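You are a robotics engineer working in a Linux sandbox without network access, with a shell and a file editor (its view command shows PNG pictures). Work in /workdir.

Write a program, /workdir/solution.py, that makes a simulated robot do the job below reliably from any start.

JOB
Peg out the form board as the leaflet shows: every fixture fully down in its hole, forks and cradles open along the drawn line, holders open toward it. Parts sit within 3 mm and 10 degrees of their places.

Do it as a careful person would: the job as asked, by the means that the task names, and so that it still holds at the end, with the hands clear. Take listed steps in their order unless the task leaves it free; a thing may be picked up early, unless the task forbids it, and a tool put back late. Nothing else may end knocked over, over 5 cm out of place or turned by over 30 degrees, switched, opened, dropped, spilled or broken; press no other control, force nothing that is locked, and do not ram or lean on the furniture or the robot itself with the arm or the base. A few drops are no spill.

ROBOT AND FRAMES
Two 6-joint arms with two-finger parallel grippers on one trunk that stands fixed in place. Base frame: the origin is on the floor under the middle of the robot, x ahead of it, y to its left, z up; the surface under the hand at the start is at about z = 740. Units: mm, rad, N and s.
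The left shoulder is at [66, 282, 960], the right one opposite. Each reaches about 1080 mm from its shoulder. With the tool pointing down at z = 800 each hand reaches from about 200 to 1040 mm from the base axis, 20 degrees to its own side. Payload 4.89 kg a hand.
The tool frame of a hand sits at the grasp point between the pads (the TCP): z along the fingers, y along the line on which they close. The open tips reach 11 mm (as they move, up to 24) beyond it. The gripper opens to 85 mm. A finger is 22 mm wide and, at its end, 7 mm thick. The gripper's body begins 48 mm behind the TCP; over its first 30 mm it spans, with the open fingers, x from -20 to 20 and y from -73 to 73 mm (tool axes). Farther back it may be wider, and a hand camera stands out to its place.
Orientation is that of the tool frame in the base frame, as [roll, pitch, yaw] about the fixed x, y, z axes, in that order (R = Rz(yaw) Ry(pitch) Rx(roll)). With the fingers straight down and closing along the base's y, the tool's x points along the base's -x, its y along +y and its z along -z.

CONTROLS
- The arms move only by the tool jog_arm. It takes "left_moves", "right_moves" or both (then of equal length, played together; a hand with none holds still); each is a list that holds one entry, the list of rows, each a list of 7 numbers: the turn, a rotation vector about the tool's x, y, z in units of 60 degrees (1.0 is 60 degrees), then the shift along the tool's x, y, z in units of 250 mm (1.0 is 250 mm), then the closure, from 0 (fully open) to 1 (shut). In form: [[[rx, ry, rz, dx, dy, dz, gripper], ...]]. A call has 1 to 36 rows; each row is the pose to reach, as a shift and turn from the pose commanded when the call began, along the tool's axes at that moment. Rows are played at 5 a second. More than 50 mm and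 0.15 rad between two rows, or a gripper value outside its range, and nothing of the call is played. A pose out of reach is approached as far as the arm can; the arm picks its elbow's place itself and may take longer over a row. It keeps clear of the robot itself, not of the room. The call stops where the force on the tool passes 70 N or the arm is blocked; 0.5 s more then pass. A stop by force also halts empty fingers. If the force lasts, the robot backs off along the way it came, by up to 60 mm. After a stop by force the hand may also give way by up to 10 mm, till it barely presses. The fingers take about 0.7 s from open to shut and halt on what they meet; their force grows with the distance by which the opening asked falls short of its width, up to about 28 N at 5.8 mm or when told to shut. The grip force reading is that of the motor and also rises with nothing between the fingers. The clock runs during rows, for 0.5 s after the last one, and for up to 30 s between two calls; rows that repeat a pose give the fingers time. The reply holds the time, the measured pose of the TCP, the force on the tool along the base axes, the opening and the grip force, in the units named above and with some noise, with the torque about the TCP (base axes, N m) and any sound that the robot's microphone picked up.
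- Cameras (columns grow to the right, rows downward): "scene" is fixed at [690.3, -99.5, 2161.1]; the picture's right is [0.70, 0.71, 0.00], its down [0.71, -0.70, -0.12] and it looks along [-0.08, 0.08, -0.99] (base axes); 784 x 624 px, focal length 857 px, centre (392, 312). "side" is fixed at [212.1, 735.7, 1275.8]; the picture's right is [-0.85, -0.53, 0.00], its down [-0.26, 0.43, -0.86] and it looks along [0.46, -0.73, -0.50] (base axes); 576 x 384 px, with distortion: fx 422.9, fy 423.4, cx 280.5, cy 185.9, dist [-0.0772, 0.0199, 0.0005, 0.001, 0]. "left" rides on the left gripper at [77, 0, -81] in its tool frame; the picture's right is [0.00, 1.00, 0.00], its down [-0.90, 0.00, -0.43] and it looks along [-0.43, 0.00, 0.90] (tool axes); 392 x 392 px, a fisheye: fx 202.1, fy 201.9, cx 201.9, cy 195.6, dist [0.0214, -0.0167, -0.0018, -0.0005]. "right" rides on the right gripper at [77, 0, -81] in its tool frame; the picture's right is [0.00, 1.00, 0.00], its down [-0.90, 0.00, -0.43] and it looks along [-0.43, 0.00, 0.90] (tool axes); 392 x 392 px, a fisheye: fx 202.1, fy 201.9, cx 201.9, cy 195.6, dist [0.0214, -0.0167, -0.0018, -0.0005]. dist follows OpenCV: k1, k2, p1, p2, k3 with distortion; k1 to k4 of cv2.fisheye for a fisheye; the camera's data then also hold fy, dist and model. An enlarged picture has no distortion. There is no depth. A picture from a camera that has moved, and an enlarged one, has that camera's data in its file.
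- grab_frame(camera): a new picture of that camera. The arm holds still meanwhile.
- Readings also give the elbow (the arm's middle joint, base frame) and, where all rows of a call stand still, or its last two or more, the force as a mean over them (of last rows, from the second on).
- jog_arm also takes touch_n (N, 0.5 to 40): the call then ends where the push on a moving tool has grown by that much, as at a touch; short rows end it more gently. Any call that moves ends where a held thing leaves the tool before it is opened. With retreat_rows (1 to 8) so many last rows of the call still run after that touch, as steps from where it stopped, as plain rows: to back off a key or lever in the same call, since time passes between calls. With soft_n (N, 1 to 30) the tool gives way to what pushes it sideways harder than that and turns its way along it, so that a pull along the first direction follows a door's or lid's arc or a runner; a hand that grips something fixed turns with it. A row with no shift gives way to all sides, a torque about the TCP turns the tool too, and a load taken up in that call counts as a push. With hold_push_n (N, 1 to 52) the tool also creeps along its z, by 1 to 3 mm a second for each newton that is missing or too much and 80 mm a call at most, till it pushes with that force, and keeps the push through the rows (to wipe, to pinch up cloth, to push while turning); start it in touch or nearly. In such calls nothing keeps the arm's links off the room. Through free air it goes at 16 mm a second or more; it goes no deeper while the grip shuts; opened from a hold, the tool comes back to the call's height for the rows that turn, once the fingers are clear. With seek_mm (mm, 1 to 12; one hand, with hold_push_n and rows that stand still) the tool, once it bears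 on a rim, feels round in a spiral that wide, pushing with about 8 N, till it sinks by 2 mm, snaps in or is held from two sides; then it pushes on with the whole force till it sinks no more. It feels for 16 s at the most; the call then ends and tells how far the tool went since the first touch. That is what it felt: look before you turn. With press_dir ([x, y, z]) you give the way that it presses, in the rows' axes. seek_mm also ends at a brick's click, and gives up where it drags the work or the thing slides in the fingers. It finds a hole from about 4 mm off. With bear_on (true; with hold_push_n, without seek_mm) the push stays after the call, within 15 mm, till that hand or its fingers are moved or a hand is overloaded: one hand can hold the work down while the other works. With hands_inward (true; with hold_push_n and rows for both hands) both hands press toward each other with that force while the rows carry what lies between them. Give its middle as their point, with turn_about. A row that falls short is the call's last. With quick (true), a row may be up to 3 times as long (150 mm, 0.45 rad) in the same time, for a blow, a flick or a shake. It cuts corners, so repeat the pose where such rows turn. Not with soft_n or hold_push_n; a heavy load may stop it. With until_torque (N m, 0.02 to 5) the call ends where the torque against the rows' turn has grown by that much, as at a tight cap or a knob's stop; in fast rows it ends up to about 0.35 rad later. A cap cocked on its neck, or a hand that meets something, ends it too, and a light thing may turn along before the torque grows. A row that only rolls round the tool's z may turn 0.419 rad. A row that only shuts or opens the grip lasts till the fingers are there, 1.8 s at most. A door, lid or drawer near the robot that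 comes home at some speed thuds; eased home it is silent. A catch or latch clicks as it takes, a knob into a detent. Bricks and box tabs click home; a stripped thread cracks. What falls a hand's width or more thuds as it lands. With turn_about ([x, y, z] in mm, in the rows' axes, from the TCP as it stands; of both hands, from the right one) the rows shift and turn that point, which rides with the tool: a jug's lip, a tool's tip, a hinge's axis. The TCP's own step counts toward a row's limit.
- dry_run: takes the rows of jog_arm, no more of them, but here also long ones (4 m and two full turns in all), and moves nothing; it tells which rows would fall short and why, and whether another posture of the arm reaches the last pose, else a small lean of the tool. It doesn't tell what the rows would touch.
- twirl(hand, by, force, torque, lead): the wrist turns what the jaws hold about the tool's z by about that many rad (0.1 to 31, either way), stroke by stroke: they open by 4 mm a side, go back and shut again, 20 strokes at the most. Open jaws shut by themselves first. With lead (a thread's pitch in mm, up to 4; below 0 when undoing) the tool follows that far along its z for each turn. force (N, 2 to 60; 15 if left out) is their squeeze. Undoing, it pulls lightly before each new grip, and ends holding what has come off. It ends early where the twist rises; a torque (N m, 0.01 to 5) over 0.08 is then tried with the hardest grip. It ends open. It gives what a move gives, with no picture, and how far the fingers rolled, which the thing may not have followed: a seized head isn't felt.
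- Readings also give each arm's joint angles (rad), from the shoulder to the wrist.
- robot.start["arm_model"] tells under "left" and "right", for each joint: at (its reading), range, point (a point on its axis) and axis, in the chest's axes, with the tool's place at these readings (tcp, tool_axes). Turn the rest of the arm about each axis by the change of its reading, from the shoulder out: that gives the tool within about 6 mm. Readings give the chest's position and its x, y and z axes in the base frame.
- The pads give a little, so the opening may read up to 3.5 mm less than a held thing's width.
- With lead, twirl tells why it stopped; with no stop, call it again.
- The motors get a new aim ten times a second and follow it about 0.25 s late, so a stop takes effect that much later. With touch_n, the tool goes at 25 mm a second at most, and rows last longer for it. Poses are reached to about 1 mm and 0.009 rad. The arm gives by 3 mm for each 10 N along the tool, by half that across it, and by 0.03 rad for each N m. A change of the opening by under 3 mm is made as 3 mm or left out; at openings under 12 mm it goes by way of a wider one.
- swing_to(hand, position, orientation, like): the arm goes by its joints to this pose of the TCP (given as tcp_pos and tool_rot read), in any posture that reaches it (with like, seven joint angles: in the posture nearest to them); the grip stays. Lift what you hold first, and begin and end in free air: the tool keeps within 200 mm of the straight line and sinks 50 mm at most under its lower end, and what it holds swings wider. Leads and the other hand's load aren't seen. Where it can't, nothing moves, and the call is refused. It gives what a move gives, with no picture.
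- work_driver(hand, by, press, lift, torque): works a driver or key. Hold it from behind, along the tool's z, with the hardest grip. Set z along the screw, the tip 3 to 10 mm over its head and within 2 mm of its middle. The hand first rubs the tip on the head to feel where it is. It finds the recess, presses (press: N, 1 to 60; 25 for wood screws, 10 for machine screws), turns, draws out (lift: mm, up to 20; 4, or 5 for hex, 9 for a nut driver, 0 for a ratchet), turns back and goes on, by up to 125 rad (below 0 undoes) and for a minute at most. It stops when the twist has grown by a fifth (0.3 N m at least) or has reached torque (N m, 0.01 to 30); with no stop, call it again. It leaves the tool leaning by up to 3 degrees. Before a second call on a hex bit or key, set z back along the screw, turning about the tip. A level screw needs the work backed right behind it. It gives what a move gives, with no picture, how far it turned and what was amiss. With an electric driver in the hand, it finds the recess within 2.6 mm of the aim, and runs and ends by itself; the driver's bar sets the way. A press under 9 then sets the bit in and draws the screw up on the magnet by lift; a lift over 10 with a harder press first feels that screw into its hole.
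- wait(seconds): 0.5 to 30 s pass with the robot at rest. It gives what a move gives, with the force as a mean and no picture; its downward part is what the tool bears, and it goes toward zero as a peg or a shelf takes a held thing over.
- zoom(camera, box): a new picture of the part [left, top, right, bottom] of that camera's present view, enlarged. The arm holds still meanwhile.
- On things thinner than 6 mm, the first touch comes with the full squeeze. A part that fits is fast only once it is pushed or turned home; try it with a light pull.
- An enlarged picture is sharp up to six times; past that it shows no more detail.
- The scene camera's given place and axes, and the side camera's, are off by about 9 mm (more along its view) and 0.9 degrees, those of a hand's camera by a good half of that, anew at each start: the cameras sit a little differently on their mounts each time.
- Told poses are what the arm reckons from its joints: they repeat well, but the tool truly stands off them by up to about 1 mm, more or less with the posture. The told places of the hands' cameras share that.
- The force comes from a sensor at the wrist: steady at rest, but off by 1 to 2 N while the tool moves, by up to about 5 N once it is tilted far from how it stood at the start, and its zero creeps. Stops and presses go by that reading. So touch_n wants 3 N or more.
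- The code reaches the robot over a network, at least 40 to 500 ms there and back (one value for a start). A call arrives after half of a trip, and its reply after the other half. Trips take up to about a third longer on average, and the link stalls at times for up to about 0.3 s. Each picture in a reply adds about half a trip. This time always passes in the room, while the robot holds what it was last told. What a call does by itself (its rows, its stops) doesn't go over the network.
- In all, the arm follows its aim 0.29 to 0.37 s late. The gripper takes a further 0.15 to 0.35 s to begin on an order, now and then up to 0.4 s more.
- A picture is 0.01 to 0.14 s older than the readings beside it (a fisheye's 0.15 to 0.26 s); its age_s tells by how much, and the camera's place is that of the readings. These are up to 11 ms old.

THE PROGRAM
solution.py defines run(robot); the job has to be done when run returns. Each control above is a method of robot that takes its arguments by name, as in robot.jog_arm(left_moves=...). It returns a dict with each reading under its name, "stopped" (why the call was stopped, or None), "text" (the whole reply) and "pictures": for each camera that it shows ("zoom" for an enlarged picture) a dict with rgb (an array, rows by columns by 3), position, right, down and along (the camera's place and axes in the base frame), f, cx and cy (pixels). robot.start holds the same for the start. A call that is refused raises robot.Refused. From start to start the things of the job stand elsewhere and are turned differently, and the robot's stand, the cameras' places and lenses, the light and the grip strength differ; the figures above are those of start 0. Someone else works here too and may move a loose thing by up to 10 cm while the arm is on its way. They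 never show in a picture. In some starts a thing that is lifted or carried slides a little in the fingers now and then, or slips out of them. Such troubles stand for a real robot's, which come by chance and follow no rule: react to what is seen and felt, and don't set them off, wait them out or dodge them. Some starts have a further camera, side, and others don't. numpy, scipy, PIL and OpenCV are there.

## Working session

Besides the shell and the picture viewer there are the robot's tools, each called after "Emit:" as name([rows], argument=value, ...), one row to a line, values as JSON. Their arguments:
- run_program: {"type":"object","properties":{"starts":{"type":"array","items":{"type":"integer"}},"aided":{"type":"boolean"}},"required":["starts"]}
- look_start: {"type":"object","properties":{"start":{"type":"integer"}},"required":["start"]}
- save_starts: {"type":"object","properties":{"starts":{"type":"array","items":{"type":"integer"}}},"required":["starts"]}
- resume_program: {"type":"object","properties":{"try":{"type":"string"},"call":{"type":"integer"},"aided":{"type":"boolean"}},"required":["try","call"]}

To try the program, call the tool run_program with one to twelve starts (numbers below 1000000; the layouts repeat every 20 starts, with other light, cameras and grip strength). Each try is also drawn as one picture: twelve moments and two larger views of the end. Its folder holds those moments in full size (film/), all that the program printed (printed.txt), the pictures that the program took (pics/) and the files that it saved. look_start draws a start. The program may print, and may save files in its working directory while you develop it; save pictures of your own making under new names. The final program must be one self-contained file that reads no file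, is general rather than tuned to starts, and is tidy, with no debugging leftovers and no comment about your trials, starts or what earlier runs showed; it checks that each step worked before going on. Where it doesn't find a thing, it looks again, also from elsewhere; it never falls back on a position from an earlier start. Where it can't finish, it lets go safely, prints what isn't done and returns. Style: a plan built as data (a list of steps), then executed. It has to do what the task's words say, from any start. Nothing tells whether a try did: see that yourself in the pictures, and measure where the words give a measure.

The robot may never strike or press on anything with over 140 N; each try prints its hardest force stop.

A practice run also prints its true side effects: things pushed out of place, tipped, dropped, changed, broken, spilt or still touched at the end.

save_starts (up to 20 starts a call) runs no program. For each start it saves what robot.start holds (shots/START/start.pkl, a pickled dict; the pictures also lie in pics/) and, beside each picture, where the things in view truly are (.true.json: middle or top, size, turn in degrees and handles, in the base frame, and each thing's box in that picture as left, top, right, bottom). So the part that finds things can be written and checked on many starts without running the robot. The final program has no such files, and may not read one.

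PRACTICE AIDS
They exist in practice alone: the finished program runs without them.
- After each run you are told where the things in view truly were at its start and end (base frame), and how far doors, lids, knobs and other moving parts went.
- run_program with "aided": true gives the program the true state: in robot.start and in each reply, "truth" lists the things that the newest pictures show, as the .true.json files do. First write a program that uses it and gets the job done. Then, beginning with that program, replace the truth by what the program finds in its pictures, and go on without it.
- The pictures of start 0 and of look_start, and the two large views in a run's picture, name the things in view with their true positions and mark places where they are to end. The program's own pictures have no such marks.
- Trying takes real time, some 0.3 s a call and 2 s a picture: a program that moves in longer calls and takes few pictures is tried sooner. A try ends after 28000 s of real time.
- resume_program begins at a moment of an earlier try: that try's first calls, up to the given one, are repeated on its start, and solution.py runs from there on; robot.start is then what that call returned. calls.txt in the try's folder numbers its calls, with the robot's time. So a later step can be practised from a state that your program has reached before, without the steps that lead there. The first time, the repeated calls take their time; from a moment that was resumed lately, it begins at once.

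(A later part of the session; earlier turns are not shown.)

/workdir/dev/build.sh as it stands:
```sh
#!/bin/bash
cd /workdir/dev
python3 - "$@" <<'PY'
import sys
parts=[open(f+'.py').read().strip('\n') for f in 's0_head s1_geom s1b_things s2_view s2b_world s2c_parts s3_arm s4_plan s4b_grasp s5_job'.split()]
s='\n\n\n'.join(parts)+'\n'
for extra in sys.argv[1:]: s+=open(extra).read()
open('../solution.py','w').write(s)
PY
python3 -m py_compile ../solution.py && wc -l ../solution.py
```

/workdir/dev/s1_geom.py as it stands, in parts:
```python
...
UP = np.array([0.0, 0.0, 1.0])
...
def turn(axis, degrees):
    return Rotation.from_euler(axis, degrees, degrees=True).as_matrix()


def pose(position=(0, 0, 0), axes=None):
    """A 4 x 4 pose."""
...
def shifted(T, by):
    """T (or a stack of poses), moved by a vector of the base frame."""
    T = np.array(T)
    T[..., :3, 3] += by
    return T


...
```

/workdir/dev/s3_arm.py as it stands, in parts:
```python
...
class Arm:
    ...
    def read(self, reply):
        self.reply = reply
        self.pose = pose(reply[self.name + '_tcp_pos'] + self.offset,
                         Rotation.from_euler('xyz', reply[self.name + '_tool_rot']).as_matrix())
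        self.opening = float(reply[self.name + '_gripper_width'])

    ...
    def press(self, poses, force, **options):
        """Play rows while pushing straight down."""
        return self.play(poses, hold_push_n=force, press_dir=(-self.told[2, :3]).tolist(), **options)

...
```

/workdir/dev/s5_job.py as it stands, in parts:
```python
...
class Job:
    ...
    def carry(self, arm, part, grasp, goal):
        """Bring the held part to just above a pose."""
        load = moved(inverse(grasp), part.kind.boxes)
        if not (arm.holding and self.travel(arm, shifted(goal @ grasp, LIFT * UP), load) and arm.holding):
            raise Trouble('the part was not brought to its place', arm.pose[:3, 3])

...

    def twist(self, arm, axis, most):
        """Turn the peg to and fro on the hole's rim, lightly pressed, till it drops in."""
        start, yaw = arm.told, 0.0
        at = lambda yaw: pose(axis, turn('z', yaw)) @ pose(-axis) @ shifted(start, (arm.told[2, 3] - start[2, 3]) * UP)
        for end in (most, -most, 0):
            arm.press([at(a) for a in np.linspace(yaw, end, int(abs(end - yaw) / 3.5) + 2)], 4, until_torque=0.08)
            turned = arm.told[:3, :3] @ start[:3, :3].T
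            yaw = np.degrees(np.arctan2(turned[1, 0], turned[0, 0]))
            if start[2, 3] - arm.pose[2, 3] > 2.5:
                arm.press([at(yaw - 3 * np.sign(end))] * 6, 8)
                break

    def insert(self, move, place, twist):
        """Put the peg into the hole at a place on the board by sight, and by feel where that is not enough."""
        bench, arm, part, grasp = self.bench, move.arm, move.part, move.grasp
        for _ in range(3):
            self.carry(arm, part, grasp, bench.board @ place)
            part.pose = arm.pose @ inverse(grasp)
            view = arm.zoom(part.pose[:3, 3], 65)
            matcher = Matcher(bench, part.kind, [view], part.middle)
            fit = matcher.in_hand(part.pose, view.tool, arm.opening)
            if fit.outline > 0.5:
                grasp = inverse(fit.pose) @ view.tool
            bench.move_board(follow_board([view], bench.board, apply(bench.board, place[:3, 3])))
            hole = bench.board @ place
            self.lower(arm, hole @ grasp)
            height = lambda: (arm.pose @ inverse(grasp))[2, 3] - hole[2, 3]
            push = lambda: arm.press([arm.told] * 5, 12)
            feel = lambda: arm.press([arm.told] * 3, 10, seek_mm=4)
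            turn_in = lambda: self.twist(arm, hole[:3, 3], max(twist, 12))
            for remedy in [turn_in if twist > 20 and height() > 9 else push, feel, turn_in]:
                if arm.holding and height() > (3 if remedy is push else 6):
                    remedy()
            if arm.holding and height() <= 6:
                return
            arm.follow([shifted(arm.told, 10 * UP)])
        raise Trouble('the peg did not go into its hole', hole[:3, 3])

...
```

```bash
cd /workdir/dev; grep -h "^  board" ../runs/013_*/log.txt | awk '{print $NF}' | sort -n | uniq -c | tr '\n' ';'; echo; grep -h "^  lower" ../runs/013_*/log.txt | sed 's/.*,\([-0-9.]*\)).*/\1/' | awk '{printf "%d\n",$1+0.5}' | sort -n | uniq -c | tr '\n' ';'
python3 - <<'PY'
import re
s=open('s5_job.py').read()
old=s[s.index("    def twist(self"):s.index("    def insert(self")]
new='''    def twist(self, arm, axis, most):
        """Turn the peg to and fro on the hole's rim, lightly pressed, till it drops in."""
        start, yaw = arm.told, 0.0
        sunk = lambda: start[2, 3] - arm.pose[2, 3]
        at = lambda yaw: pose(axis, turn('z', yaw)) @ pose(-axis) @ shifted(start, -sunk() * UP)
        for end, force in ((most, 4), (-most, 5), (most, 8)):
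            for _ in range(3):
                sweep = np.linspace(yaw, end, int(abs(end - yaw) / 3.5) + 2)
                ran_free = arm.press([at(angle) for angle in sweep], force, until_torque=0.15)
                turned = arm.pose[:3, :3] @ start[:3, :3].T
                yaw = np.degrees(np.arctan2(turned[1, 0], turned[0, 0]))
                if sunk() > 2.5 or not ran_free:
                    arm.press([at(yaw - 3 * np.sign(end))] * 6, 8)
                if sunk() > 2.5 or not arm.holding:
                    return
                if ran_free:
                    break

'''
s=s.replace(old,new)
s=s.replace('''        for _ in range(3):
            self.carry(arm, part, grasp, bench.board @ place)''','''        for attempt in range(3):
            self.carry(arm, part, grasp, bench.board @ place)''')
s=s.replace('''            for remedy in [turn_in if twist > 20 and height() > 9 else push, feel, turn_in]:
                if arm.holding and height() > (3 if remedy is push else 6):
''','''            remedies = [push, feel, turn_in] if twist < 20 or height() < 9 else [turn_in] + [feel, turn_in] * (attempt > 0)
            for remedy in remedies + [push]:
                if arm.holding and height() > (3 if remedy is push else 6):
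''')
open('s5_job.py','w').write(s)
PY
./build.sh x_log.py
```

```text
      3 0;      1 1;     20 2;     26 3;     17 4;     14 5;      4 6;      1 7;      1 66;      1 132;      1 138;      1 141;      1 220;
     59 0;     21 1;      2 2;      3 9;      4 10;      4 11;      2 12;      1 13;1837 ../solution.py
```

Emit:
run_program(starts=[24,26,27,28,29,30,31,32], aided=true)

```text
start 24: the program ran to its end; ended at 1098 s after 551 calls; force stops 0; side effects: none; picture: runs/014_start24/film.png
truly, at the start (base frame, mm): form board middle [655.0, 30.0, 749.0], turned -90.0 degrees; plug holder middle [621.0, 455.0, 751.0], turned -113.0 degrees; plug holder middle [695.0, 442.0, 750.0], turned 11.0 degrees; plug holder middle [738.0, 241.0, 761.0], turned 72.0 degrees; switch holder middle [536.0, 266.0, 761.0], turned 176.0 degrees; switch holder middle [827.0, 400.0, 754.0], turned -77.0 degrees; switch holder middle [739.0, 325.0, 770.0], turned -180.0 degrees; ferrite cradle middle [502.0, 337.0, 750.0], turned -104.0 degrees; ferrite cradle middle [627.0, 375.0, 768.0], turned 175.0 degrees; corner post middle [577.0, -210.0, 775.0], turned -91.0 degrees; corner post middle [684.0, -348.0, 766.0], turned -103.0 degrees; corner post middle [632.0, -262.0, 775.0], turned -91.0 degrees; corner post middle [689.0, -213.0, 775.0], turned -1.0 degrees; routing fork middle [687.0, -313.0, 777.0], turned -91.0 degrees; routing fork middle [744.0, -264.0, 777.0], turned -1.0 degrees; routing fork middle [576.0, -260.0, 777.0], turned -91.0 degrees
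truly, at the end (base frame, mm): form board middle [655.0, 30.0, 749.0], turned -90.0 degrees; plug holder middle [745.0, 187.0, 767.0], turned -91.0 degrees; plug holder middle [655.0, 187.0, 767.0], turned -90.0 degrees; plug holder middle [565.0, 188.0, 767.0], turned -90.0 degrees; switch holder middle [655.0, -127.0, 767.0], turned 90.0 degrees; switch holder middle [745.0, -127.0, 767.0], turned 90.0 degrees; switch holder middle [565.0, -127.0, 767.0], turned 90.0 degrees; ferrite cradle middle [745.0, 143.0, 765.0], turned 90.0 degrees; ferrite cradle middle [655.0, 143.0, 765.0], turned 90.0 degrees; corner post middle [745.0, -38.0, 773.0], turned -90.0 degrees; corner post middle [565.0, 52.0, 773.0], turned 88.0 degrees; corner post middle [745.0, 52.0, 773.0], turned -90.0 degrees; corner post middle [565.0, -38.0, 773.0], turned 0.0 degrees; routing fork middle [655.0, -83.0, 774.0], turned -90.0 degrees; routing fork middle [610.0, 52.0, 774.0], turned 0.0 degrees; routing fork middle [565.0, 97.0, 774.0], turned -90.0 degrees
plug holder: the part was not where it had been
The form board is pegged out.

start 26: the program ran to its end; ended at 1216 s after 502 calls; force stops 0; side effects: none; picture: runs/014_start26/film.png
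truly, at the start (base frame, mm): form board middle [755.0, 30.0, 749.0], turned -90.0 degrees; plug holder middle [732.0, 452.0, 751.0], turned 62.0 degrees; plug holder middle [727.0, 325.0, 770.0], turned 0.0 degrees; plug holder middle [783.0, 275.0, 770.0], turned -90.0 degrees; switch holder middle [692.0, 234.0, 756.0], turned 111.0 degrees; switch holder middle [763.0, 456.0, 751.0], turned -112.0 degrees; switch holder middle [917.0, 395.0, 754.0], turned 104.0 degrees; ferrite cradle middle [912.0, 294.0, 753.0], turned 28.0 degrees; ferrite cradle middle [604.0, 354.0, 753.0], turned -168.0 degrees; corner post middle [671.0, -215.0, 775.0], turned -90.0 degrees; corner post middle [671.0, -315.0, 775.0], turned 0.0 degrees; corner post middle [727.0, -265.0, 775.0], turned -90.0 degrees; corner post middle [855.0, -181.0, 766.0], turned 6.0 degrees; routing fork middle [783.0, -315.0, 777.0], turned -90.0 degrees; routing fork middle [839.0, -265.0, 777.0], turned 0.0 degrees; routing fork middle [671.0, -265.0, 777.0], turned -90.0 degrees
truly, at the end (base frame, mm): form board middle [755.0, 30.0, 749.0], turned -90.0 degrees; plug holder middle [755.0, 188.0, 767.0], turned -90.0 degrees; plug holder middle [665.0, 188.0, 767.0], turned -90.0 degrees; plug holder middle [845.0, 188.0, 767.0], turned -90.0 degrees; switch holder middle [665.0, -127.0, 767.0], turned 90.0 degrees; switch holder middle [755.0, -127.0, 767.0], turned 90.0 degrees; switch holder middle [845.0, -127.0, 767.0], turned 90.0 degrees; ferrite cradle middle [845.0, 142.0, 765.0], turned 90.0 degrees; ferrite cradle middle [755.0, 142.0, 765.0], turned 90.0 degrees; corner post middle [845.0, -37.0, 773.0], turned -89.0 degrees; corner post middle [665.0, 53.0, 773.0], turned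 0.0 degrees; corner post middle [845.0, 53.0, 773.0], turned -91.0 degrees; corner post middle [665.0, -38.0, 773.0], turned -5.0 degrees; routing fork middle [755.0, -82.0, 774.0], turned 90.0 degrees; routing fork middle [710.0, 52.0, 774.0], turned 0.0 degrees; routing fork middle [665.0, 97.0, 774.0], turned -89.0 degrees
The form board is pegged out.

start 27: the program ran to its end; ended at 1444 s after 719 calls; force stops 0; side effects: none; picture: runs/014_start27/film.png
truly, at the start (base frame, mm): form board middle [705.0, 30.0, 749.0], turned -90.0 degrees; plug holder middle [638.0, 464.0, 751.0], turned -71.0 degrees; plug holder middle [824.0, 333.0, 761.0], turned 44.0 degrees; plug holder middle [733.0, 275.0, 770.0], turned -90.0 degrees; switch holder middle [621.0, 275.0, 770.0], turned -180.0 degrees; switch holder middle [807.0, 232.0, 756.0], turned 91.0 degrees; switch holder middle [793.0, 462.0, 754.0], turned 171.0 degrees; ferrite cradle middle [621.0, 325.0, 768.0], turned -90.0 degrees; ferrite cradle middle [677.0, 275.0, 768.0], turned 0.0 degrees; corner post middle [644.0, -166.0, 757.0], turned 96.0 degrees; corner post middle [621.0, -315.0, 776.0], turned 0.0 degrees; corner post middle [677.0, -265.0, 776.0], turned -90.0 degrees; corner post middle [769.0, -166.0, 757.0], turned -84.0 degrees; routing fork middle [733.0, -315.0, 777.0], turned -90.0 degrees; routing fork middle [789.0, -265.0, 777.0], turned 0.0 degrees; routing fork middle [621.0, -265.0, 777.0], turned -90.0 degrees
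truly, at the end (base frame, mm): form board middle [705.0, 30.0, 749.0], turned -90.0 degrees; plug holder middle [795.0, 188.0, 767.0], turned -90.0 degrees; plug holder middle [616.0, 232.0, 761.0], turned -90.0 degrees; plug holder middle [704.0, 233.0, 761.0], turned -90.0 degrees; switch holder middle [705.0, -128.0, 767.0], turned 90.0 degrees; switch holder middle [795.0, -127.0, 767.0], turned 90.0 degrees; switch holder middle [615.0, -128.0, 767.0], turned 89.0 degrees; ferrite cradle middle [705.0, 143.0, 765.0], turned 90.0 degrees; ferrite cradle middle [795.0, 142.0, 765.0], turned -90.0 degrees; corner post middle [615.0, 53.0, 773.0], turned 178.0 degrees; corner post middle [795.0, -38.0, 773.0], turned 0.0 degrees; corner post middle [615.0, -37.0, 773.0], turned -89.0 degrees; corner post middle [795.0, 52.0, 773.0], turned -180.0 degrees; routing fork middle [705.0, -82.0, 774.0], turned 90.0 degrees; routing fork middle [660.0, 53.0, 774.0], turned 0.0 degrees; routing fork middle [615.0, 98.0, 774.0], turned -90.0 degrees
plug holder: the part was not gripped
plug holder: the part is not as it was put
switch holder: the part is not as it was put
The form board is pegged out.

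start 28: the program ran to its end; ended at 991 s after 491 calls; force stops 0; side effects: none; picture: runs/014_start28/film.png
truly, at the start (base frame, mm): form board middle [705.0, 30.0, 749.0], turned -90.0 degrees; plug holder middle [621.0, 375.0, 770.0], turned -90.0 degrees; plug holder middle [677.0, 325.0, 770.0], turned 0.0 degrees; plug holder middle [825.0, 372.0, 761.0], turned -56.0 degrees; switch holder middle [621.0, 275.0, 770.0], turned 180.0 degrees; switch holder middle [868.0, 243.0, 754.0], turned 95.0 degrees; switch holder middle [722.0, 431.0, 751.0], turned -168.0 degrees; ferrite cradle middle [621.0, 325.0, 768.0], turned -90.0 degrees; ferrite cradle middle [709.0, 232.0, 750.0], turned 65.0 degrees; corner post middle [627.0, -183.0, 766.0], turned 77.0 degrees; corner post middle [589.0, -334.0, 766.0], turned 110.0 degrees; corner post middle [677.0, -265.0, 775.0], turned -90.0 degrees; corner post middle [733.0, -215.0, 775.0], turned 0.0 degrees; routing fork middle [733.0, -315.0, 777.0], turned -90.0 degrees; routing fork middle [789.0, -265.0, 777.0], turned 0.0 degrees; routing fork middle [621.0, -265.0, 777.0], turned -90.0 degrees
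truly, at the end (base frame, mm): form board middle [705.0, 30.0, 749.0], turned -90.0 degrees; plug holder middle [795.0, 187.0, 767.0], turned -90.0 degrees; plug holder middle [615.0, 187.0, 767.0], turned -90.0 degrees; plug holder middle [705.0, 187.0, 767.0], turned -90.0 degrees; switch holder middle [615.0, -128.0, 767.0], turned 90.0 degrees; switch holder middle [795.0, -128.0, 767.0], turned 91.0 degrees; switch holder middle [705.0, -127.0, 767.0], turned 90.0 degrees; ferrite cradle middle [705.0, 142.0, 765.0], turned 90.0 degrees; ferrite cradle middle [795.0, 142.0, 765.0], turned 90.0 degrees; corner post middle [615.0, 53.0, 773.0], turned 88.0 degrees; corner post middle [795.0, 52.0, 773.0], turned 86.0 degrees; corner post middle [615.0, -37.0, 773.0], turned -90.0 degrees; corner post middle [795.0, -38.0, 773.0], turned 0.0 degrees; routing fork middle [705.0, -83.0, 774.0], turned 91.0 degrees; routing fork middle [660.0, 52.0, 774.0], turned 0.0 degrees; routing fork middle [615.0, 98.0, 774.0], turned -90.0 degrees
The form board is pegged out.

start 29: the program ran to its end; ended at 1130 s after 530 calls; force stops 0; side effects: none; picture: runs/014_start29/film.png
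truly, at the start (base frame, mm): form board middle [605.0, 80.0, 749.0], turned -90.0 degrees; plug holder middle [486.0, 447.0, 761.0], turned -89.0 degrees; plug holder middle [577.0, 375.0, 770.0], turned 0.0 degrees; plug holder middle [726.0, 299.0, 751.0], turned -92.0 degrees; switch holder middle [633.0, 375.0, 770.0], turned -95.0 degrees; switch holder middle [657.0, 489.0, 754.0], turned -171.0 degrees; switch holder middle [689.0, 375.0, 770.0], turned -180.0 degrees; ferrite cradle middle [521.0, 375.0, 768.0], turned -90.0 degrees; ferrite cradle middle [588.0, 505.0, 753.0], turned 100.0 degrees; corner post middle [495.0, -116.0, 757.0], turned -176.0 degrees; corner post middle [701.0, -126.0, 757.0], turned -61.0 degrees; corner post middle [577.0, -215.0, 776.0], turned -90.0 degrees; corner post middle [805.0, -209.0, 766.0], turned 42.0 degrees; routing fork middle [633.0, -265.0, 777.0], turned -90.0 degrees; routing fork middle [689.0, -215.0, 777.0], turned 0.0 degrees; routing fork middle [521.0, -215.0, 777.0], turned -90.0 degrees
truly, at the end (base frame, mm): form board middle [605.0, 80.0, 749.0], turned -90.0 degrees; plug holder middle [605.0, 238.0, 767.0], turned -90.0 degrees; plug holder middle [695.0, 238.0, 767.0], turned -90.0 degrees; plug holder middle [515.0, 237.0, 767.0], turned -90.0 degrees; switch holder middle [605.0, -77.0, 767.0], turned 90.0 degrees; switch holder middle [515.0, -78.0, 767.0], turned 90.0 degrees; switch holder middle [695.0, -77.0, 767.0], turned 90.0 degrees; ferrite cradle middle [605.0, 192.0, 765.0], turned 90.0 degrees; ferrite cradle middle [695.0, 193.0, 765.0], turned 89.0 degrees; corner post middle [515.0, 13.0, 773.0], turned -87.0 degrees; corner post middle [515.0, 103.0, 773.0],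 turned 176.0 degrees; corner post middle [695.0, 12.0, 773.0], turned -90.0 degrees; corner post middle [695.0, 102.0, 773.0], turned 94.0 degrees; routing fork middle [605.0, -33.0, 774.0], turned -90.0 degrees; routing fork middle [560.0, 103.0, 774.0], turned 0.0 degrees; routing fork middle [515.0, 147.0, 774.0], turned -90.0 degrees
The form board is pegged out.

start 30: the program ran to its end; ended at 2050 s after 1047 calls; force stops 0; side effects: none; picture: runs/014_start30/film.png
truly, at the start (base frame, mm): form board middle [755.0, -20.0, 749.0], turned -90.0 degrees; plug holder middle [925.0, 282.0, 751.0], turned 36.0 degrees; plug holder middle [842.0, 182.0, 756.0], turned 90.0 degrees; plug holder middle [783.0, 275.0, 770.0], turned 85.0 degrees; switch holder middle [671.0, 225.0, 770.0], turned 180.0 degrees; switch holder middle [783.0, 325.0, 770.0], turned -90.0 degrees; switch holder middle [715.0, 396.0, 754.0], turned 10.0 degrees; ferrite cradle middle [671.0, 275.0, 768.0], turned -90.0 degrees; ferrite cradle middle [739.0, 183.0, 750.0], turned -114.0 degrees; corner post middle [661.0, -266.0, 775.0], turned -92.0 degrees; corner post middle [757.0, -448.0, 750.0], turned 6.0 degrees; corner post middle [715.0, -318.0, 776.0], turned -92.0 degrees; corner post middle [773.0, -270.0, 775.0], turned -2.0 degrees; routing fork middle [770.0, -370.0, 777.0], turned -92.0 degrees; routing fork middle [827.0, -322.0, 777.0], turned -2.0 degrees; routing fork middle [659.0, -316.0, 777.0], turned -92.0 degrees
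truly, at the end (base frame, mm): form board middle [755.0, -20.0, 749.0], turned -90.0 degrees; plug holder middle [755.0, 138.0, 767.0], turned -90.0 degrees; plug holder middle [845.0, 137.0, 767.0], turned -90.0 degrees; plug holder middle [665.0, 138.0, 767.0], turned -91.0 degrees; switch holder middle [665.0, -177.0, 767.0], turned 90.0 degrees; switch holder middle [755.0, -177.0, 767.0], turned 90.0 degrees; switch holder middle [845.0, -178.0, 767.0], turned 89.0 degrees; ferrite cradle middle [755.0, 93.0, 765.0], turned -90.0 degrees; ferrite cradle middle [845.0, 93.0, 765.0], turned 90.0 degrees; corner post middle [665.0, -87.0, 773.0], turned -89.0 degrees; corner post middle [665.0, 3.0, 773.0], turned 0.0 degrees; corner post middle [845.0, 2.0, 773.0], turned -90.0 degrees; corner post middle [845.0, -87.0, 773.0], turned 1.0 degrees; routing fork middle [710.0, 2.0, 774.0], turned 180.0 degrees; routing fork middle [800.0, 3.0, 774.0], turned 0.0 degrees; routing fork middle [665.0, 47.0, 774.0], turned 89.0 degrees
switch holder: the part slipped out of the fingers
switch holder: the part slipped out of the fingers
cradle: the part slipped out of the fingers
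post: the part slipped out of the fingers
fork: the part slipped out of the fingers
The form board is pegged out.

start 31: the program ran to its end; ended at 1390 s after 686 calls; force stops 0; side effects: none; picture: runs/014_start31/film.png
truly, at the start (base frame, mm): form board middle [655.0, -70.0, 749.0], turned -90.0 degrees; plug holder middle [643.0, 356.0, 750.0], turned 2.0 degrees; plug holder middle [628.0, 224.0, 770.0], turned 7.0 degrees; plug holder middle [727.0, 135.0, 750.0], turned 173.0 degrees; switch holder middle [578.0, 168.0, 770.0], turned -173.0 degrees; switch holder middle [790.0, 280.0, 751.0], turned -32.0 degrees; switch holder middle [739.0, 238.0, 770.0], turned -173.0 degrees; ferrite cradle middle [822.0, 174.0, 750.0], turned -81.0 degrees; ferrite cradle middle [634.0, 175.0, 768.0], turned 7.0 degrees; corner post middle [725.0, -281.0, 766.0], turned 67.0 degrees; corner post middle [537.0, -363.0, 766.0], turned -99.0 degrees; corner post middle [774.0, -393.0, 766.0], turned 121.0 degrees; corner post middle [683.0, -315.0, 775.0], turned 0.0 degrees; routing fork middle [683.0, -415.0, 777.0], turned -90.0 degrees; routing fork middle [739.0, -365.0, 777.0], turned 0.0 degrees; routing fork middle [571.0, -365.0, 777.0], turned -90.0 degrees
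truly, at the end (base frame, mm): form board middle [655.0, -70.0, 749.0], turned -90.0 degrees; plug holder middle [655.0, 87.0, 767.0], turned -90.0 degrees; plug holder middle [565.0, 87.0, 767.0], turned -90.0 degrees; plug holder middle [745.0, 88.0, 767.0], turned -90.0 degrees; switch holder middle [565.0, -228.0, 767.0], turned 90.0 degrees; switch holder middle [745.0, -227.0, 767.0], turned 89.0 degrees; switch holder middle [655.0, -227.0, 767.0], turned 90.0 degrees; ferrite cradle middle [745.0, 43.0, 765.0], turned -90.0 degrees; ferrite cradle middle [655.0, 42.0, 765.0], turned -90.0 degrees; corner post middle [745.0, -47.0, 773.0], turned 176.0 degrees; corner post middle [565.0, -138.0, 773.0], turned -93.0 degrees; corner post middle [565.0, -48.0, 773.0], turned -176.0 degrees; corner post middle [745.0, -137.0, 773.0], turned 0.0 degrees; routing fork middle [610.0, -48.0, 774.0], turned -179.0 degrees; routing fork middle [700.0, -48.0, 774.0], turned 0.0 degrees; routing fork middle [565.0, -3.0, 774.0], turned 90.0 degrees
plug holder: the part slipped out of the fingers
fork: the part slipped out of the fingers
fork: the part slipped out of the fingers
The form board is pegged out.

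start 32: the program ran to its end; ended at 1171 s after 586 calls; force stops 0; side effects: none; picture: runs/014_start32/film.png
truly, at the start (base frame, mm): form board middle [655.0, -20.0, 749.0], turned -90.0 degrees; plug holder middle [710.0, 407.0, 750.0], turned 179.0 degrees; plug holder middle [627.0, 275.0, 770.0], turned 0.0 degrees; plug holder middle [683.0, 225.0, 770.0], turned -90.0 degrees; switch holder middle [571.0, 225.0, 770.0], turned 180.0 degrees; switch holder middle [809.0, 228.0, 754.0], turned -125.0 degrees; switch holder middle [807.0, 264.0, 751.0], turned -8.0 degrees; ferrite cradle middle [571.0, 275.0, 768.0], turned -90.0 degrees; ferrite cradle middle [627.0, 225.0, 768.0], turned 0.0 degrees; corner post middle [637.0, -397.0, 766.0], turned 100.0 degrees; corner post middle [571.0, -365.0, 775.0], turned 0.0 degrees; corner post middle [669.0, -233.0, 766.0], turned 53.0 degrees; corner post middle [773.0, -251.0, 766.0], turned -18.0 degrees; routing fork middle [683.0, -365.0, 777.0], turned -90.0 degrees; routing fork middle [739.0, -315.0, 777.0], turned 0.0 degrees; routing fork middle [571.0, -315.0, 777.0], turned -90.0 degrees
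truly, at the end (base frame, mm): form board middle [655.0, -20.0, 749.0], turned -90.0 degrees; plug holder middle [655.0, 138.0, 767.0], turned -90.0 degrees; plug holder middle [565.0, 138.0, 767.0], turned -90.0 degrees; plug holder middle [745.0, 138.0, 767.0], turned -90.0 degrees; switch holder middle [565.0, -177.0, 767.0], turned 90.0 degrees; switch holder middle [655.0, -178.0, 767.0], turned 90.0 degrees; switch holder middle [745.0, -177.0, 767.0], turned 91.0 degrees; ferrite cradle middle [655.0, 92.0, 765.0], turned -90.0 degrees; ferrite cradle middle [745.0, 93.0, 765.0], turned -90.0 degrees; corner post middle [565.0, -88.0, 773.0], turned -179.0 degrees; corner post middle [745.0, -87.0, 773.0], turned 0.0 degrees; corner post middle [565.0, 2.0, 773.0], turned 94.0 degrees; corner post middle [745.0, 2.0, 773.0], turned -5.0 degrees; routing fork middle [655.0, -133.0, 774.0], turned -90.0 degrees; routing fork middle [610.0, 2.0, 774.0], turned 0.0 degrees; routing fork middle [565.0, 47.0, 774.0], turned 90.0 degrees
switch holder: the part was not where it had been
post: the part is not as it was put
The form board is pegged out.
```

```bash
cd /workdir/dev; grep -v "^     un" ../runs/014_start27/log.txt | cut -c1-200 | head -90; grep SURVEY ../runs/014_start27/log.txt | cut -c1-400
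```

```text
SURVEY#0 [  15. -315.] 24 parts 0 -> 11 fitted 0 []
SURVEY#1 [ 15. 315.] 24 parts 11 -> 19 fitted 0 []
MOVE t164 l pl:seat(28,244,13) y-89 -> T(0,158) c0.30 w22/32 tilt 0/0 tipz 7 cam 0
  look#2 s72 o0.94 c1.00 (0.5,0.5,-0.0)r(0.0,-0.0,-0.2) 
  grip at (0.3,0.4,-0.5)r(-0.1,-0.0,0.3) w32.0 
  hand w22.0 #3 s60 o0.83 c1.00 (0.3,0.3,0.3)r(0.0,0.0,0.0) 
  board (0.4,-0.1,0.0) -0.03 3
  lower (-0.3,-0.1,0.9) stop
  look#4 s72 o0.95 c1.00 (0.3,0.1,-0.1)r(0.0,-0.2,0.1) 
MOVE t221 l pl:up(119,302,3) y44 -> T(-90,158) c0.47 w20/30 tilt 0/0 tipz 17 cam 0
  look#5 s78 o0.94 c1.00 (0.6,0.5,-0.0)r(0.0,-0.0,-0.4) 
  grip at (-0.2,0.7,-0.6)r(-0.0,-0.0,0.2) w29.2 
  hand w20.0 #6 s81 o0.89 c0.99 (-0.1,0.3,-0.0)r(0.1,0.0,-0.0) 
  board (-0.2,0.1,0.0) -0.03 2
  lower (0.4,0.3,0.7) 
  look#7 s87 o0.95 c1.00 (0.4,-0.2,-0.1)r(-0.0,0.1,0.4) 
MOVE t251 l pl:L89(-68,433,-6) h101 xz1.0 -> T(90,158) c1.59 w20/30 tilt 45/45 tipz 15 cam -71
  look#8 s113 o0.90 c1.00 (0.1,0.2,-0.0)r(-0.0,0.0,-0.5) 
  grip at (-0.1,-0.7,-0.2)r(0.1,-0.1,0.0) w30.4 
  hand w20.0 #9 s101 o0.89 c0.99 (0.6,0.4,0.5)r(0.0,0.0,-0.0) 
  board (-0.0,-0.1,0.0) -0.04 3
  lower (0.7,-1.0,0.7) 
  look#10 s108 o0.95 c1.00 (0.7,1.0,0.5)r(0.0,0.1,0.4) 
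MOVE t292 l sw:seat(-84,245,13) y-178 -> T(0,-158) c0.42 w28/38 tilt 1/0 tipz 9 cam 0
  look#11 s91 o0.96 c0.98 (0.6,0.6,-0.0)r(0.0,-0.0,-1.2) 
  grip at (0.6,0.1,0.0)r(0.1,-0.2,-0.2) w38.3 
  hand w28.1 #12 s59 o0.70 c0.63 (-0.7,0.2,-0.6)r(-0.0,0.0,-0.0) 
  board (0.3,-0.2,0.0) 0.09 5
  lower (0.6,-0.3,1.4) 
  look#13 s91 o0.98 c0.69 (0.3,0.1,-0.3)r(-0.0,-0.0,0.5) 
MOVE t342 l sw:L51(102,202,-2) h-75 xz0.8 -> T(90,-158) c1.27 w28/38 tilt 9/45 tipz 16 cam -71
  look#14 s120 o0.88 c0.84 (0.5,0.3,-0.0)r(-0.0,0.0,-0.2) 
  grip at (0.1,0.5,-0.2)r(0.3,-0.0,-0.4) w38.3 
  hand w28.1 #15 s117 o0.90 c0.93 (0.1,0.3,0.2)r(0.0,-0.0,-0.0) 
  board (0.1,-0.2,0.0) -0.07 3
  lower (0.4,0.1,-0.4) 
  look#16 s109 o0.95 c0.46 (0.0,-0.3,-0.5)r(0.1,-0.0,0.7) 
MOVE t381 l sw:L90(87,432,-4) h81 xz-0.0 -> spare(-90,-113) c2.51 w22/32 tilt 60/30 tipz 11 cam -50
  look#17 s79 o0.90 c0.99 (0.4,-0.7,-0.0)r(0.0,0.0,0.9) 
  grip at (0.1,-0.5,0.3)r(-0.2,-0.2,0.1) w32.4 
  hand w22.0 #18 s64 o0.87 c0.82 (-0.2,0.4,-0.1)r(0.0,0.0,0.0) 
  board (0.1,0.5,0.0) 0.01 5
  lower (0.3,-0.3,0.1) 
  look#19 s79 o0.98 c0.96 (0.9,-0.2,-0.2)r(-0.1,0.1,1.3) 
MOVE t433 l po:L56(-62,-197,-1) h96 xz-0.8 -> spare(-90,113) c1.62 w14/24 tilt 27/30 tipz 8 cam 50
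  look#20 s44 o0.96 c0.99 (0.7,0.3,0.0)r(-0.0,-0.0,-0.5) 
  grip at (-0.0,0.1,-0.0)r(-0.3,0.1,-0.3) w23.9 
  hand w14.0 #21 s41 o0.96 c0.99 (-0.1,0.3,-0.0)r(0.0,-0.0,0.0) 
  board (-0.0,0.0,0.0) 0.00 0
  lower (-0.0,0.4,1.1) stop
  look#22 s46 o0.97 c0.99 (0.1,0.1,0.0)r(-0.0,0.1,-0.0) 
MOVE t480 l sw:seat(-89,-113,9) y91 -> T(-90,-158) c0.32 w28/38 tilt 0/0 tipz 9 cam 0
  look#23 s99 o0.97 c0.65 (-1.0,-0.7,-0.0)r(-0.0,-0.0,0.2) 
  grip at (0.0,0.2,-0.4)r(0.0,-0.1,0.1) w37.6 
  hand w28.4 #24 s61 o0.66 c0.68 (-0.0,0.3,-0.0)r(-0.0,0.0,0.0) 
  board (-0.0,-0.5,0.0) 0.01 3
  lower (0.3,-0.8,0.2) 
  look#25 s90 o0.97 c0.70 (0.2,-0.1,-0.3)r(-0.0,-0.0,-0.4) 
MOVE t508 l cr:seat(-85,295,12) y90 -> T(0,112) c0.39 w21/31 tilt 0/0 tipz 8 cam 0
  look#26 s101 o0.95 c1.00 (0.3,-0.2,-0.0)r(0.0,-0.0,-0.0) 
  grip at (0.0,-0.0,0.4)r(0.1,-0.3,0.1) w31.1 
  hand w20.9 #27 s85 o0.85 c1.00 (-0.0,0.4,0.0)r(0.0,0.0,-0.0) 
  board (-0.1,-0.0,0.0) 0.10 4
  lower (0.4,0.2,0.5) 
  look#28 s103 o0.97 c1.00 (0.3,-0.1,-0.0)r(-0.1,0.1,-0.3) 
MOVE t560 l cr:seat(-28,245,11) y0 -> T(90,112) c0.36 w21/31 tilt 0/0 tipz 8 cam 0
  look#29 s107 o0.96 c1.00 (0.5,0.6,-0.0)r(0.0,-0.0,-0.1) 
  grip at (0.7,-0.1,0.4)r(-0.2,0.0,-0.1) w31.1 
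  hand w20.9 #30 s79 o0.81 c1.00 (-0.4,0.3,-0.3)r(0.0,0.0,0.0) 
  board (-0.1,-0.2,0.0) 0.00 2
  lower (0.2,0.1,0.8) 
  look#31 s105 o0.96 c1.00 (-0.2,-0.6,0.0)r(-0.1,0.1,0.1) 
MOVE t109 r po:seat(-90,113,15) y-179 -> T(-90,22) c1.02 w19/29 tilt 0/0 tipz 16 cam 0
  look#32 s78 o0.96 c0.99 (0.2,0.5,-0.0)r(0.0,-0.0,-0.0) 
  grip at (-0.3,0.5,-0.0)r(0.1,-0.3,-0.1) w28.8 
  hand w18.4 #33 s60 o0.90 c0.98 (0.6,-0.2,0.5)r(-0.0,0.0,0.0) 
  board (-0.0,0.6,0.0) 0.03 3
  lower (0.1,0.2,-0.1) 
  look#34 s77 o0.97 c0.99 (0.1,0.1,-0.1)r(0.2,-0.1,-0.0) 
MOVE t635 r po:seat(-85,-345,18) y0 -> T(90,-68) c1.02 w19/29 tilt 0/0 tipz 16 cam 0
  look#35 s76 o0.96 c0.99 (0.0,-0.1,-0.0)r(-0.0,-0.0,0.0) 
  grip at (0.4,0.5,-0.2)r(-0.2,-0.4,0.1) w29.2 
  hand w18.4 #36 s76 o0.88 c0.99 (0.1,-0.3,0.2)r(0.0,0.0,-0.0) 
  board (-0.5,-0.8,0.0) -0.03 5
  lower (0.5,0.3,0.5) 
  look#37 s80 o0.97 c0.99 (0.4,0.0,-0.0)r(0.0,-0.2,0.0) 
MOVE t672 r po:seat(-29,-294,17) y0 -> T(-90,-68) c1.02 w19/29 tilt 0/0 tipz 16 cam 0
  look#38 s82 o0.96 c0.99 (0.2,-0.2,-0.0)r(0.0,-0.0,-0.4) 
  grip at (-0.5,-0.5,0.4)r(-0.2,-0.0,-0.3) w28.8 
  hand w18.4 #39 s71 o0.85 c0.93 (0.1,-0.2,0.1)r(-0.0,0.0,0.0) 
SURVEY#0 [  15. -315.] 24 parts 0 -> 11 fitted 0 []
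SURVEY#1 [ 15. 315.] 24 parts 11 -> 19 fitted 0 []
SURVEY#65 [ -0. -37.] 24 parts 19 -> 20 fitted 1 ['pl:L179(-91,121,21) h72 xz0.0', 'pl:L179(90,121,21) h17 xz0.0', 'pl:L179(0,121,21) h-71 xz-0.0', 'cr:up(-1,76,8) y90', 'cr:up(89,76,8) y90', 'po:L177(-91,-104,26) h36 xz-0.0', 'po:L177(-90,-14,25) h-22 xz-0.0', 'po:up(89,-14,14) y3', 'po:L176(90,-104,25) h150 xz0.1', 'fo:up(-1,-149,16) y90', 'fo:up(0,-60,16) y90', 'fo:up(-45,-14,16) y-1', 'fo:up(4
SURVEY#67 [  1. -43.] 24 parts 20 -> 20 fitted 1 ['po:seat(-90,-110,15) y0', 'po:seat(-89,-20,15) y0', 'pl:seat(-90,115,9) y-89', 'pl:seat(1,115,9) y-89', 'po:seat(91,-110,14) y0', 'pl:seat(91,115,9) y-90', 'sw:L81(99,-200,13) h179 xz-0.0']
SURVEY#71 [ 14. 270.] 24 parts 19 -> 20 fitted 2 ['pl:seat(-90,157,8) y-88']
SURVEY#78 [0. 0.] 24 parts 19 -> 21 fitted 18 ['sw:seat(-90,-158,9) y89', 'po:seat(-90,-67,15) y0', 'fo:seat(-90,67,16) y88', 'fo:seat(-45,23,16) y-1', 'sw:seat(0,-158,9) y90', 'fo:seat(0,-112,16) y90', 'fo:seat(0,-23,16) y90', 'fo:seat(0,67,16) y89', 'cr:seat(0,113,8) y89', 'fo:seat(45,-68,16) y1', 'fo:seat(45,22,16) y0', 'po:seat(90,-68,14) y0', 'po:seat(90,22,14) y0', 'cr:seat(90,112,8) y90', '
```

View /workdir/runs/014_start27/film.png

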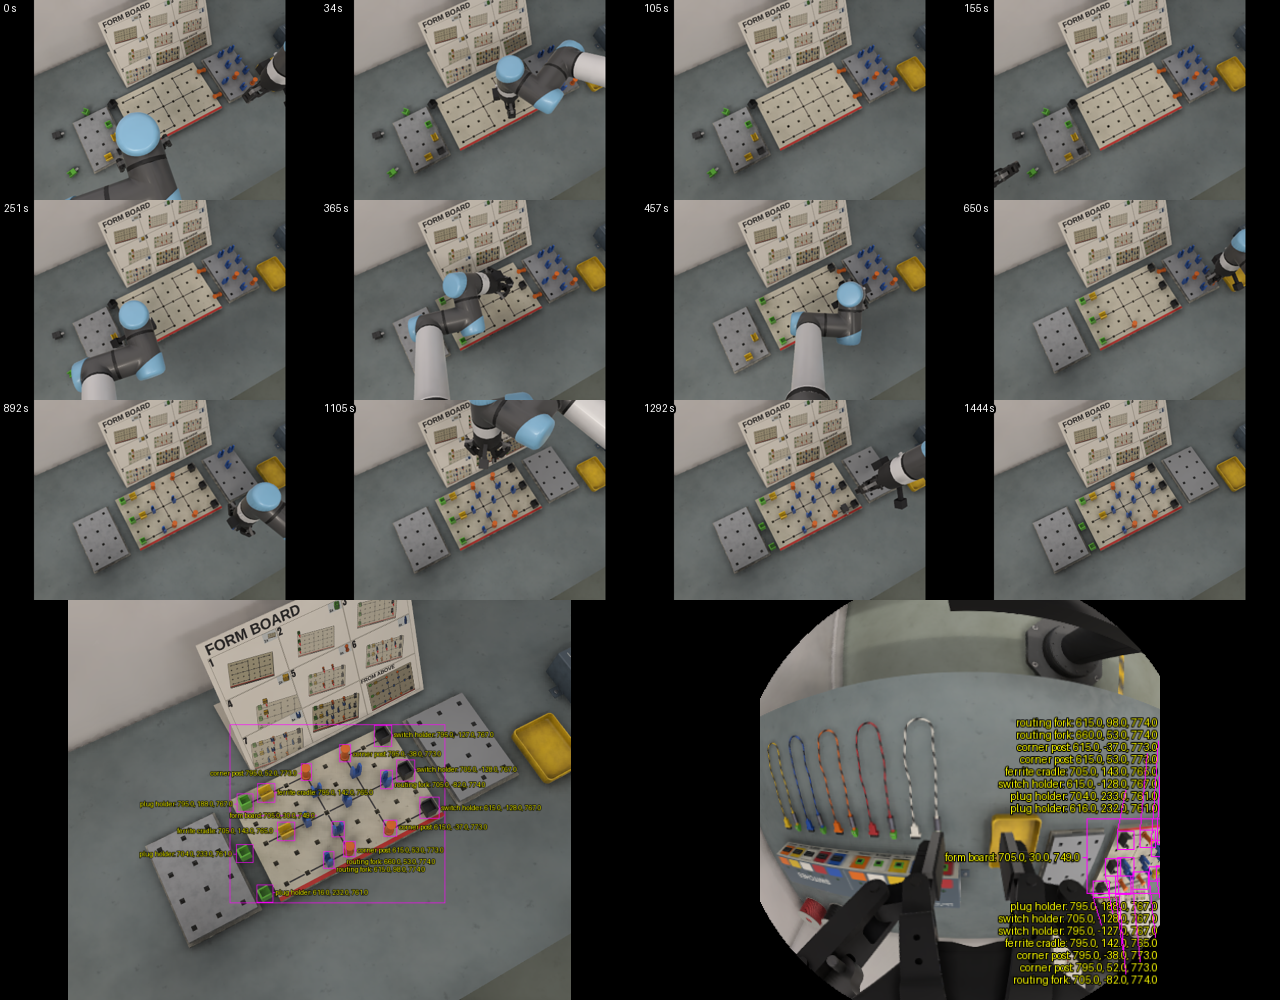

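```bash
cd /workdir/dev; grep -n -B3 -A12 "SURVEY#65" ../runs/014_start27/log.txt | cut -c1-250; grep -A14 "SURVEY#67" ../runs/014_start27/log.txt | cut -c1-250;  ls ../runs/014_start27/pics | wc -l; ls ../runs/014_start27/pics | sed -n '1,6p'; grep -n zoom ../runs/014_start27/calls.txt | awk -F'[ :]+' '$0~/ 9[0-9][0-9]\./' | head -30
```

```text
169-  lower (0.6,0.1,0.4) 
170-  look#64 s82 o0.87 c0.94 (0.8,-0.0,-0.0)r(-0.0,-0.3,-1.4) 
171-  board (2.1,0.5,0.0) 0.04 1
172:SURVEY#65 [ -0. -37.] 24 parts 19 -> 20 fitted 1 ['pl:L179(-91,121,21) h72 xz0.0', 'pl:L179(90,121,21) h17 xz0.0', 'pl:L179(0,121,21) h-71 xz-0.0', 'cr:up(-1,76,8) y90', 'cr:up(89,76,8) y90', 'po:L177(-91,-104,26) h36 xz-0.0', 'po:L177(-90,-14,25
173-MOVE t609 l pl:L179(90,121,21) h17 xz0.0 -> table(-205,-46) c5.19 w8/18 tilt 31/60 tipz -5 cam 87
174-  look#66 s25 o0.77 c0.99 (0.9,-0.1,-0.0)r(-0.0,-0.0,0.9) 
175-  grip at (-0.2,0.5,0.1)r(0.2,-0.3,0.1) w18.0 
176-  TROUBLE the part was not gripped [[91.0, 121.0, 21.0]]
177-  board (-0.9,5.9,0.0) -0.12 5
178-SURVEY#67 [  1. -43.] 24 parts 20 -> 20 fitted 1 ['po:seat(-90,-110,15) y0', 'po:seat(-89,-20,15) y0', 'pl:seat(-90,115,9) y-89', 'pl:seat(1,115,9) y-89', 'po:seat(91,-110,14) y0', 'pl:seat(91,115,9) y-90', 'sw:L81(99,-200,13) h179 xz-0.0']
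179-MOVE t1079 l pl:seat(-90,115,9) y-89 -> T(-90,158) c0.33 w22/32 tilt 0/0 tipz 13 cam 0
180-  look#68 s73 o0.95 c1.00 (0.3,0.3,-0.0)r(0.0,-0.0,-0.0) 
181-  grip at (-0.3,0.1,-0.6)r(-0.2,0.1,-0.3) w32.0 
182-  hand w22.0 #69 s70 o0.83 c1.00 (0.3,0.2,0.3)r(0.0,-0.0,0.0) 
183-     un 70 (0.3,0.2,0.3)r(0.0,-0.0,0.0) sl 74 (-0.9,-0.0,1.4)r(0.6,-0.8,0.1) TRUE (0.2,-0.8,0.5) tilt 2 
184-  board (1.0,2.3,0.0) 0.01 1
SURVEY#67 [  1. -43.] 24 parts 20 -> 20 fitted 1 ['po:seat(-90,-110,15) y0', 'po:seat(-89,-20,15) y0', 'pl:seat(-90,115,9) y-89', 'pl:seat(1,115,9) y-89', 'po:seat(91,-110,14) y0', 'pl:seat(91,115,9) y-90', 'sw:L81(99,-200,13) h179 xz-0.0']
MOVE t1079 l pl:seat(-90,115,9) y-89 -> T(-90,158) c0.33 w22/32 tilt 0/0 tipz 13 cam 0
  look#68 s73 o0.95 c1.00 (0.3,0.3,-0.0)r(0.0,-0.0,-0.0) 
  grip at (-0.3,0.1,-0.6)r(-0.2,0.1,-0.3) w32.0 
  hand w22.0 #69 s70 o0.83 c1.00 (0.3,0.2,0.3)r(0.0,-0.0,0.0) 
     un 70 (0.3,0.2,0.3)r(0.0,-0.0,0.0) sl 74 (-0.9,-0.0,1.4)r(0.6,-0.8,0.1) TRUE (0.2,-0.8,0.5) tilt 2 
  board (1.0,2.3,0.0) 0.01 1
  lower (0.8,-0.1,-1.7) 
  look#70 s28 o0.54 c0.93 (-0.8,-0.1,-0.0)r(-0.2,-0.4,-1.6) NOT PLAIN
  TROUBLE the part is not as it was put [[-90.0, 158.0, 9.0]]
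SURVEY#71 [ 14. 270.] 24 parts 19 -> 20 fitted 2 ['pl:seat(-90,157,8) y-88']
MOVE t1194 l pl:seat(1,115,9) y-89 -> T(0,158) c0.36 w20/30 tilt 0/0 tipz 7 cam 0
  look#72 s84 o0.94 c1.00 (-0.2,-2.5,-0.0)r(0.0,0.0,-0.1) 
  grip at (-0.2,-0.3,-0.5)r(0.0,-0.1,0.2) w29.2 
  hand w20.0 #73 s71 o0.85 c0.99 (-0.1,0.4,-0.1)r(0.0,0.0,-0.0) 
546
000_left.json
000_left.png
000_right.json
000_right.png
000_scene.json
000_scene.png
411:411 905.5 s zoom
414:414 910.0 s zoom
419:419 923.8 s zoom
424:424 933.5 s zoom
427:427 938.6 s zoom
435:435 954.7 s zoom
440:440 964.7 s zoom
443:443 971.2 s zoom
451:451 987.4 s zoom
456:456 996.7 s zoom
```

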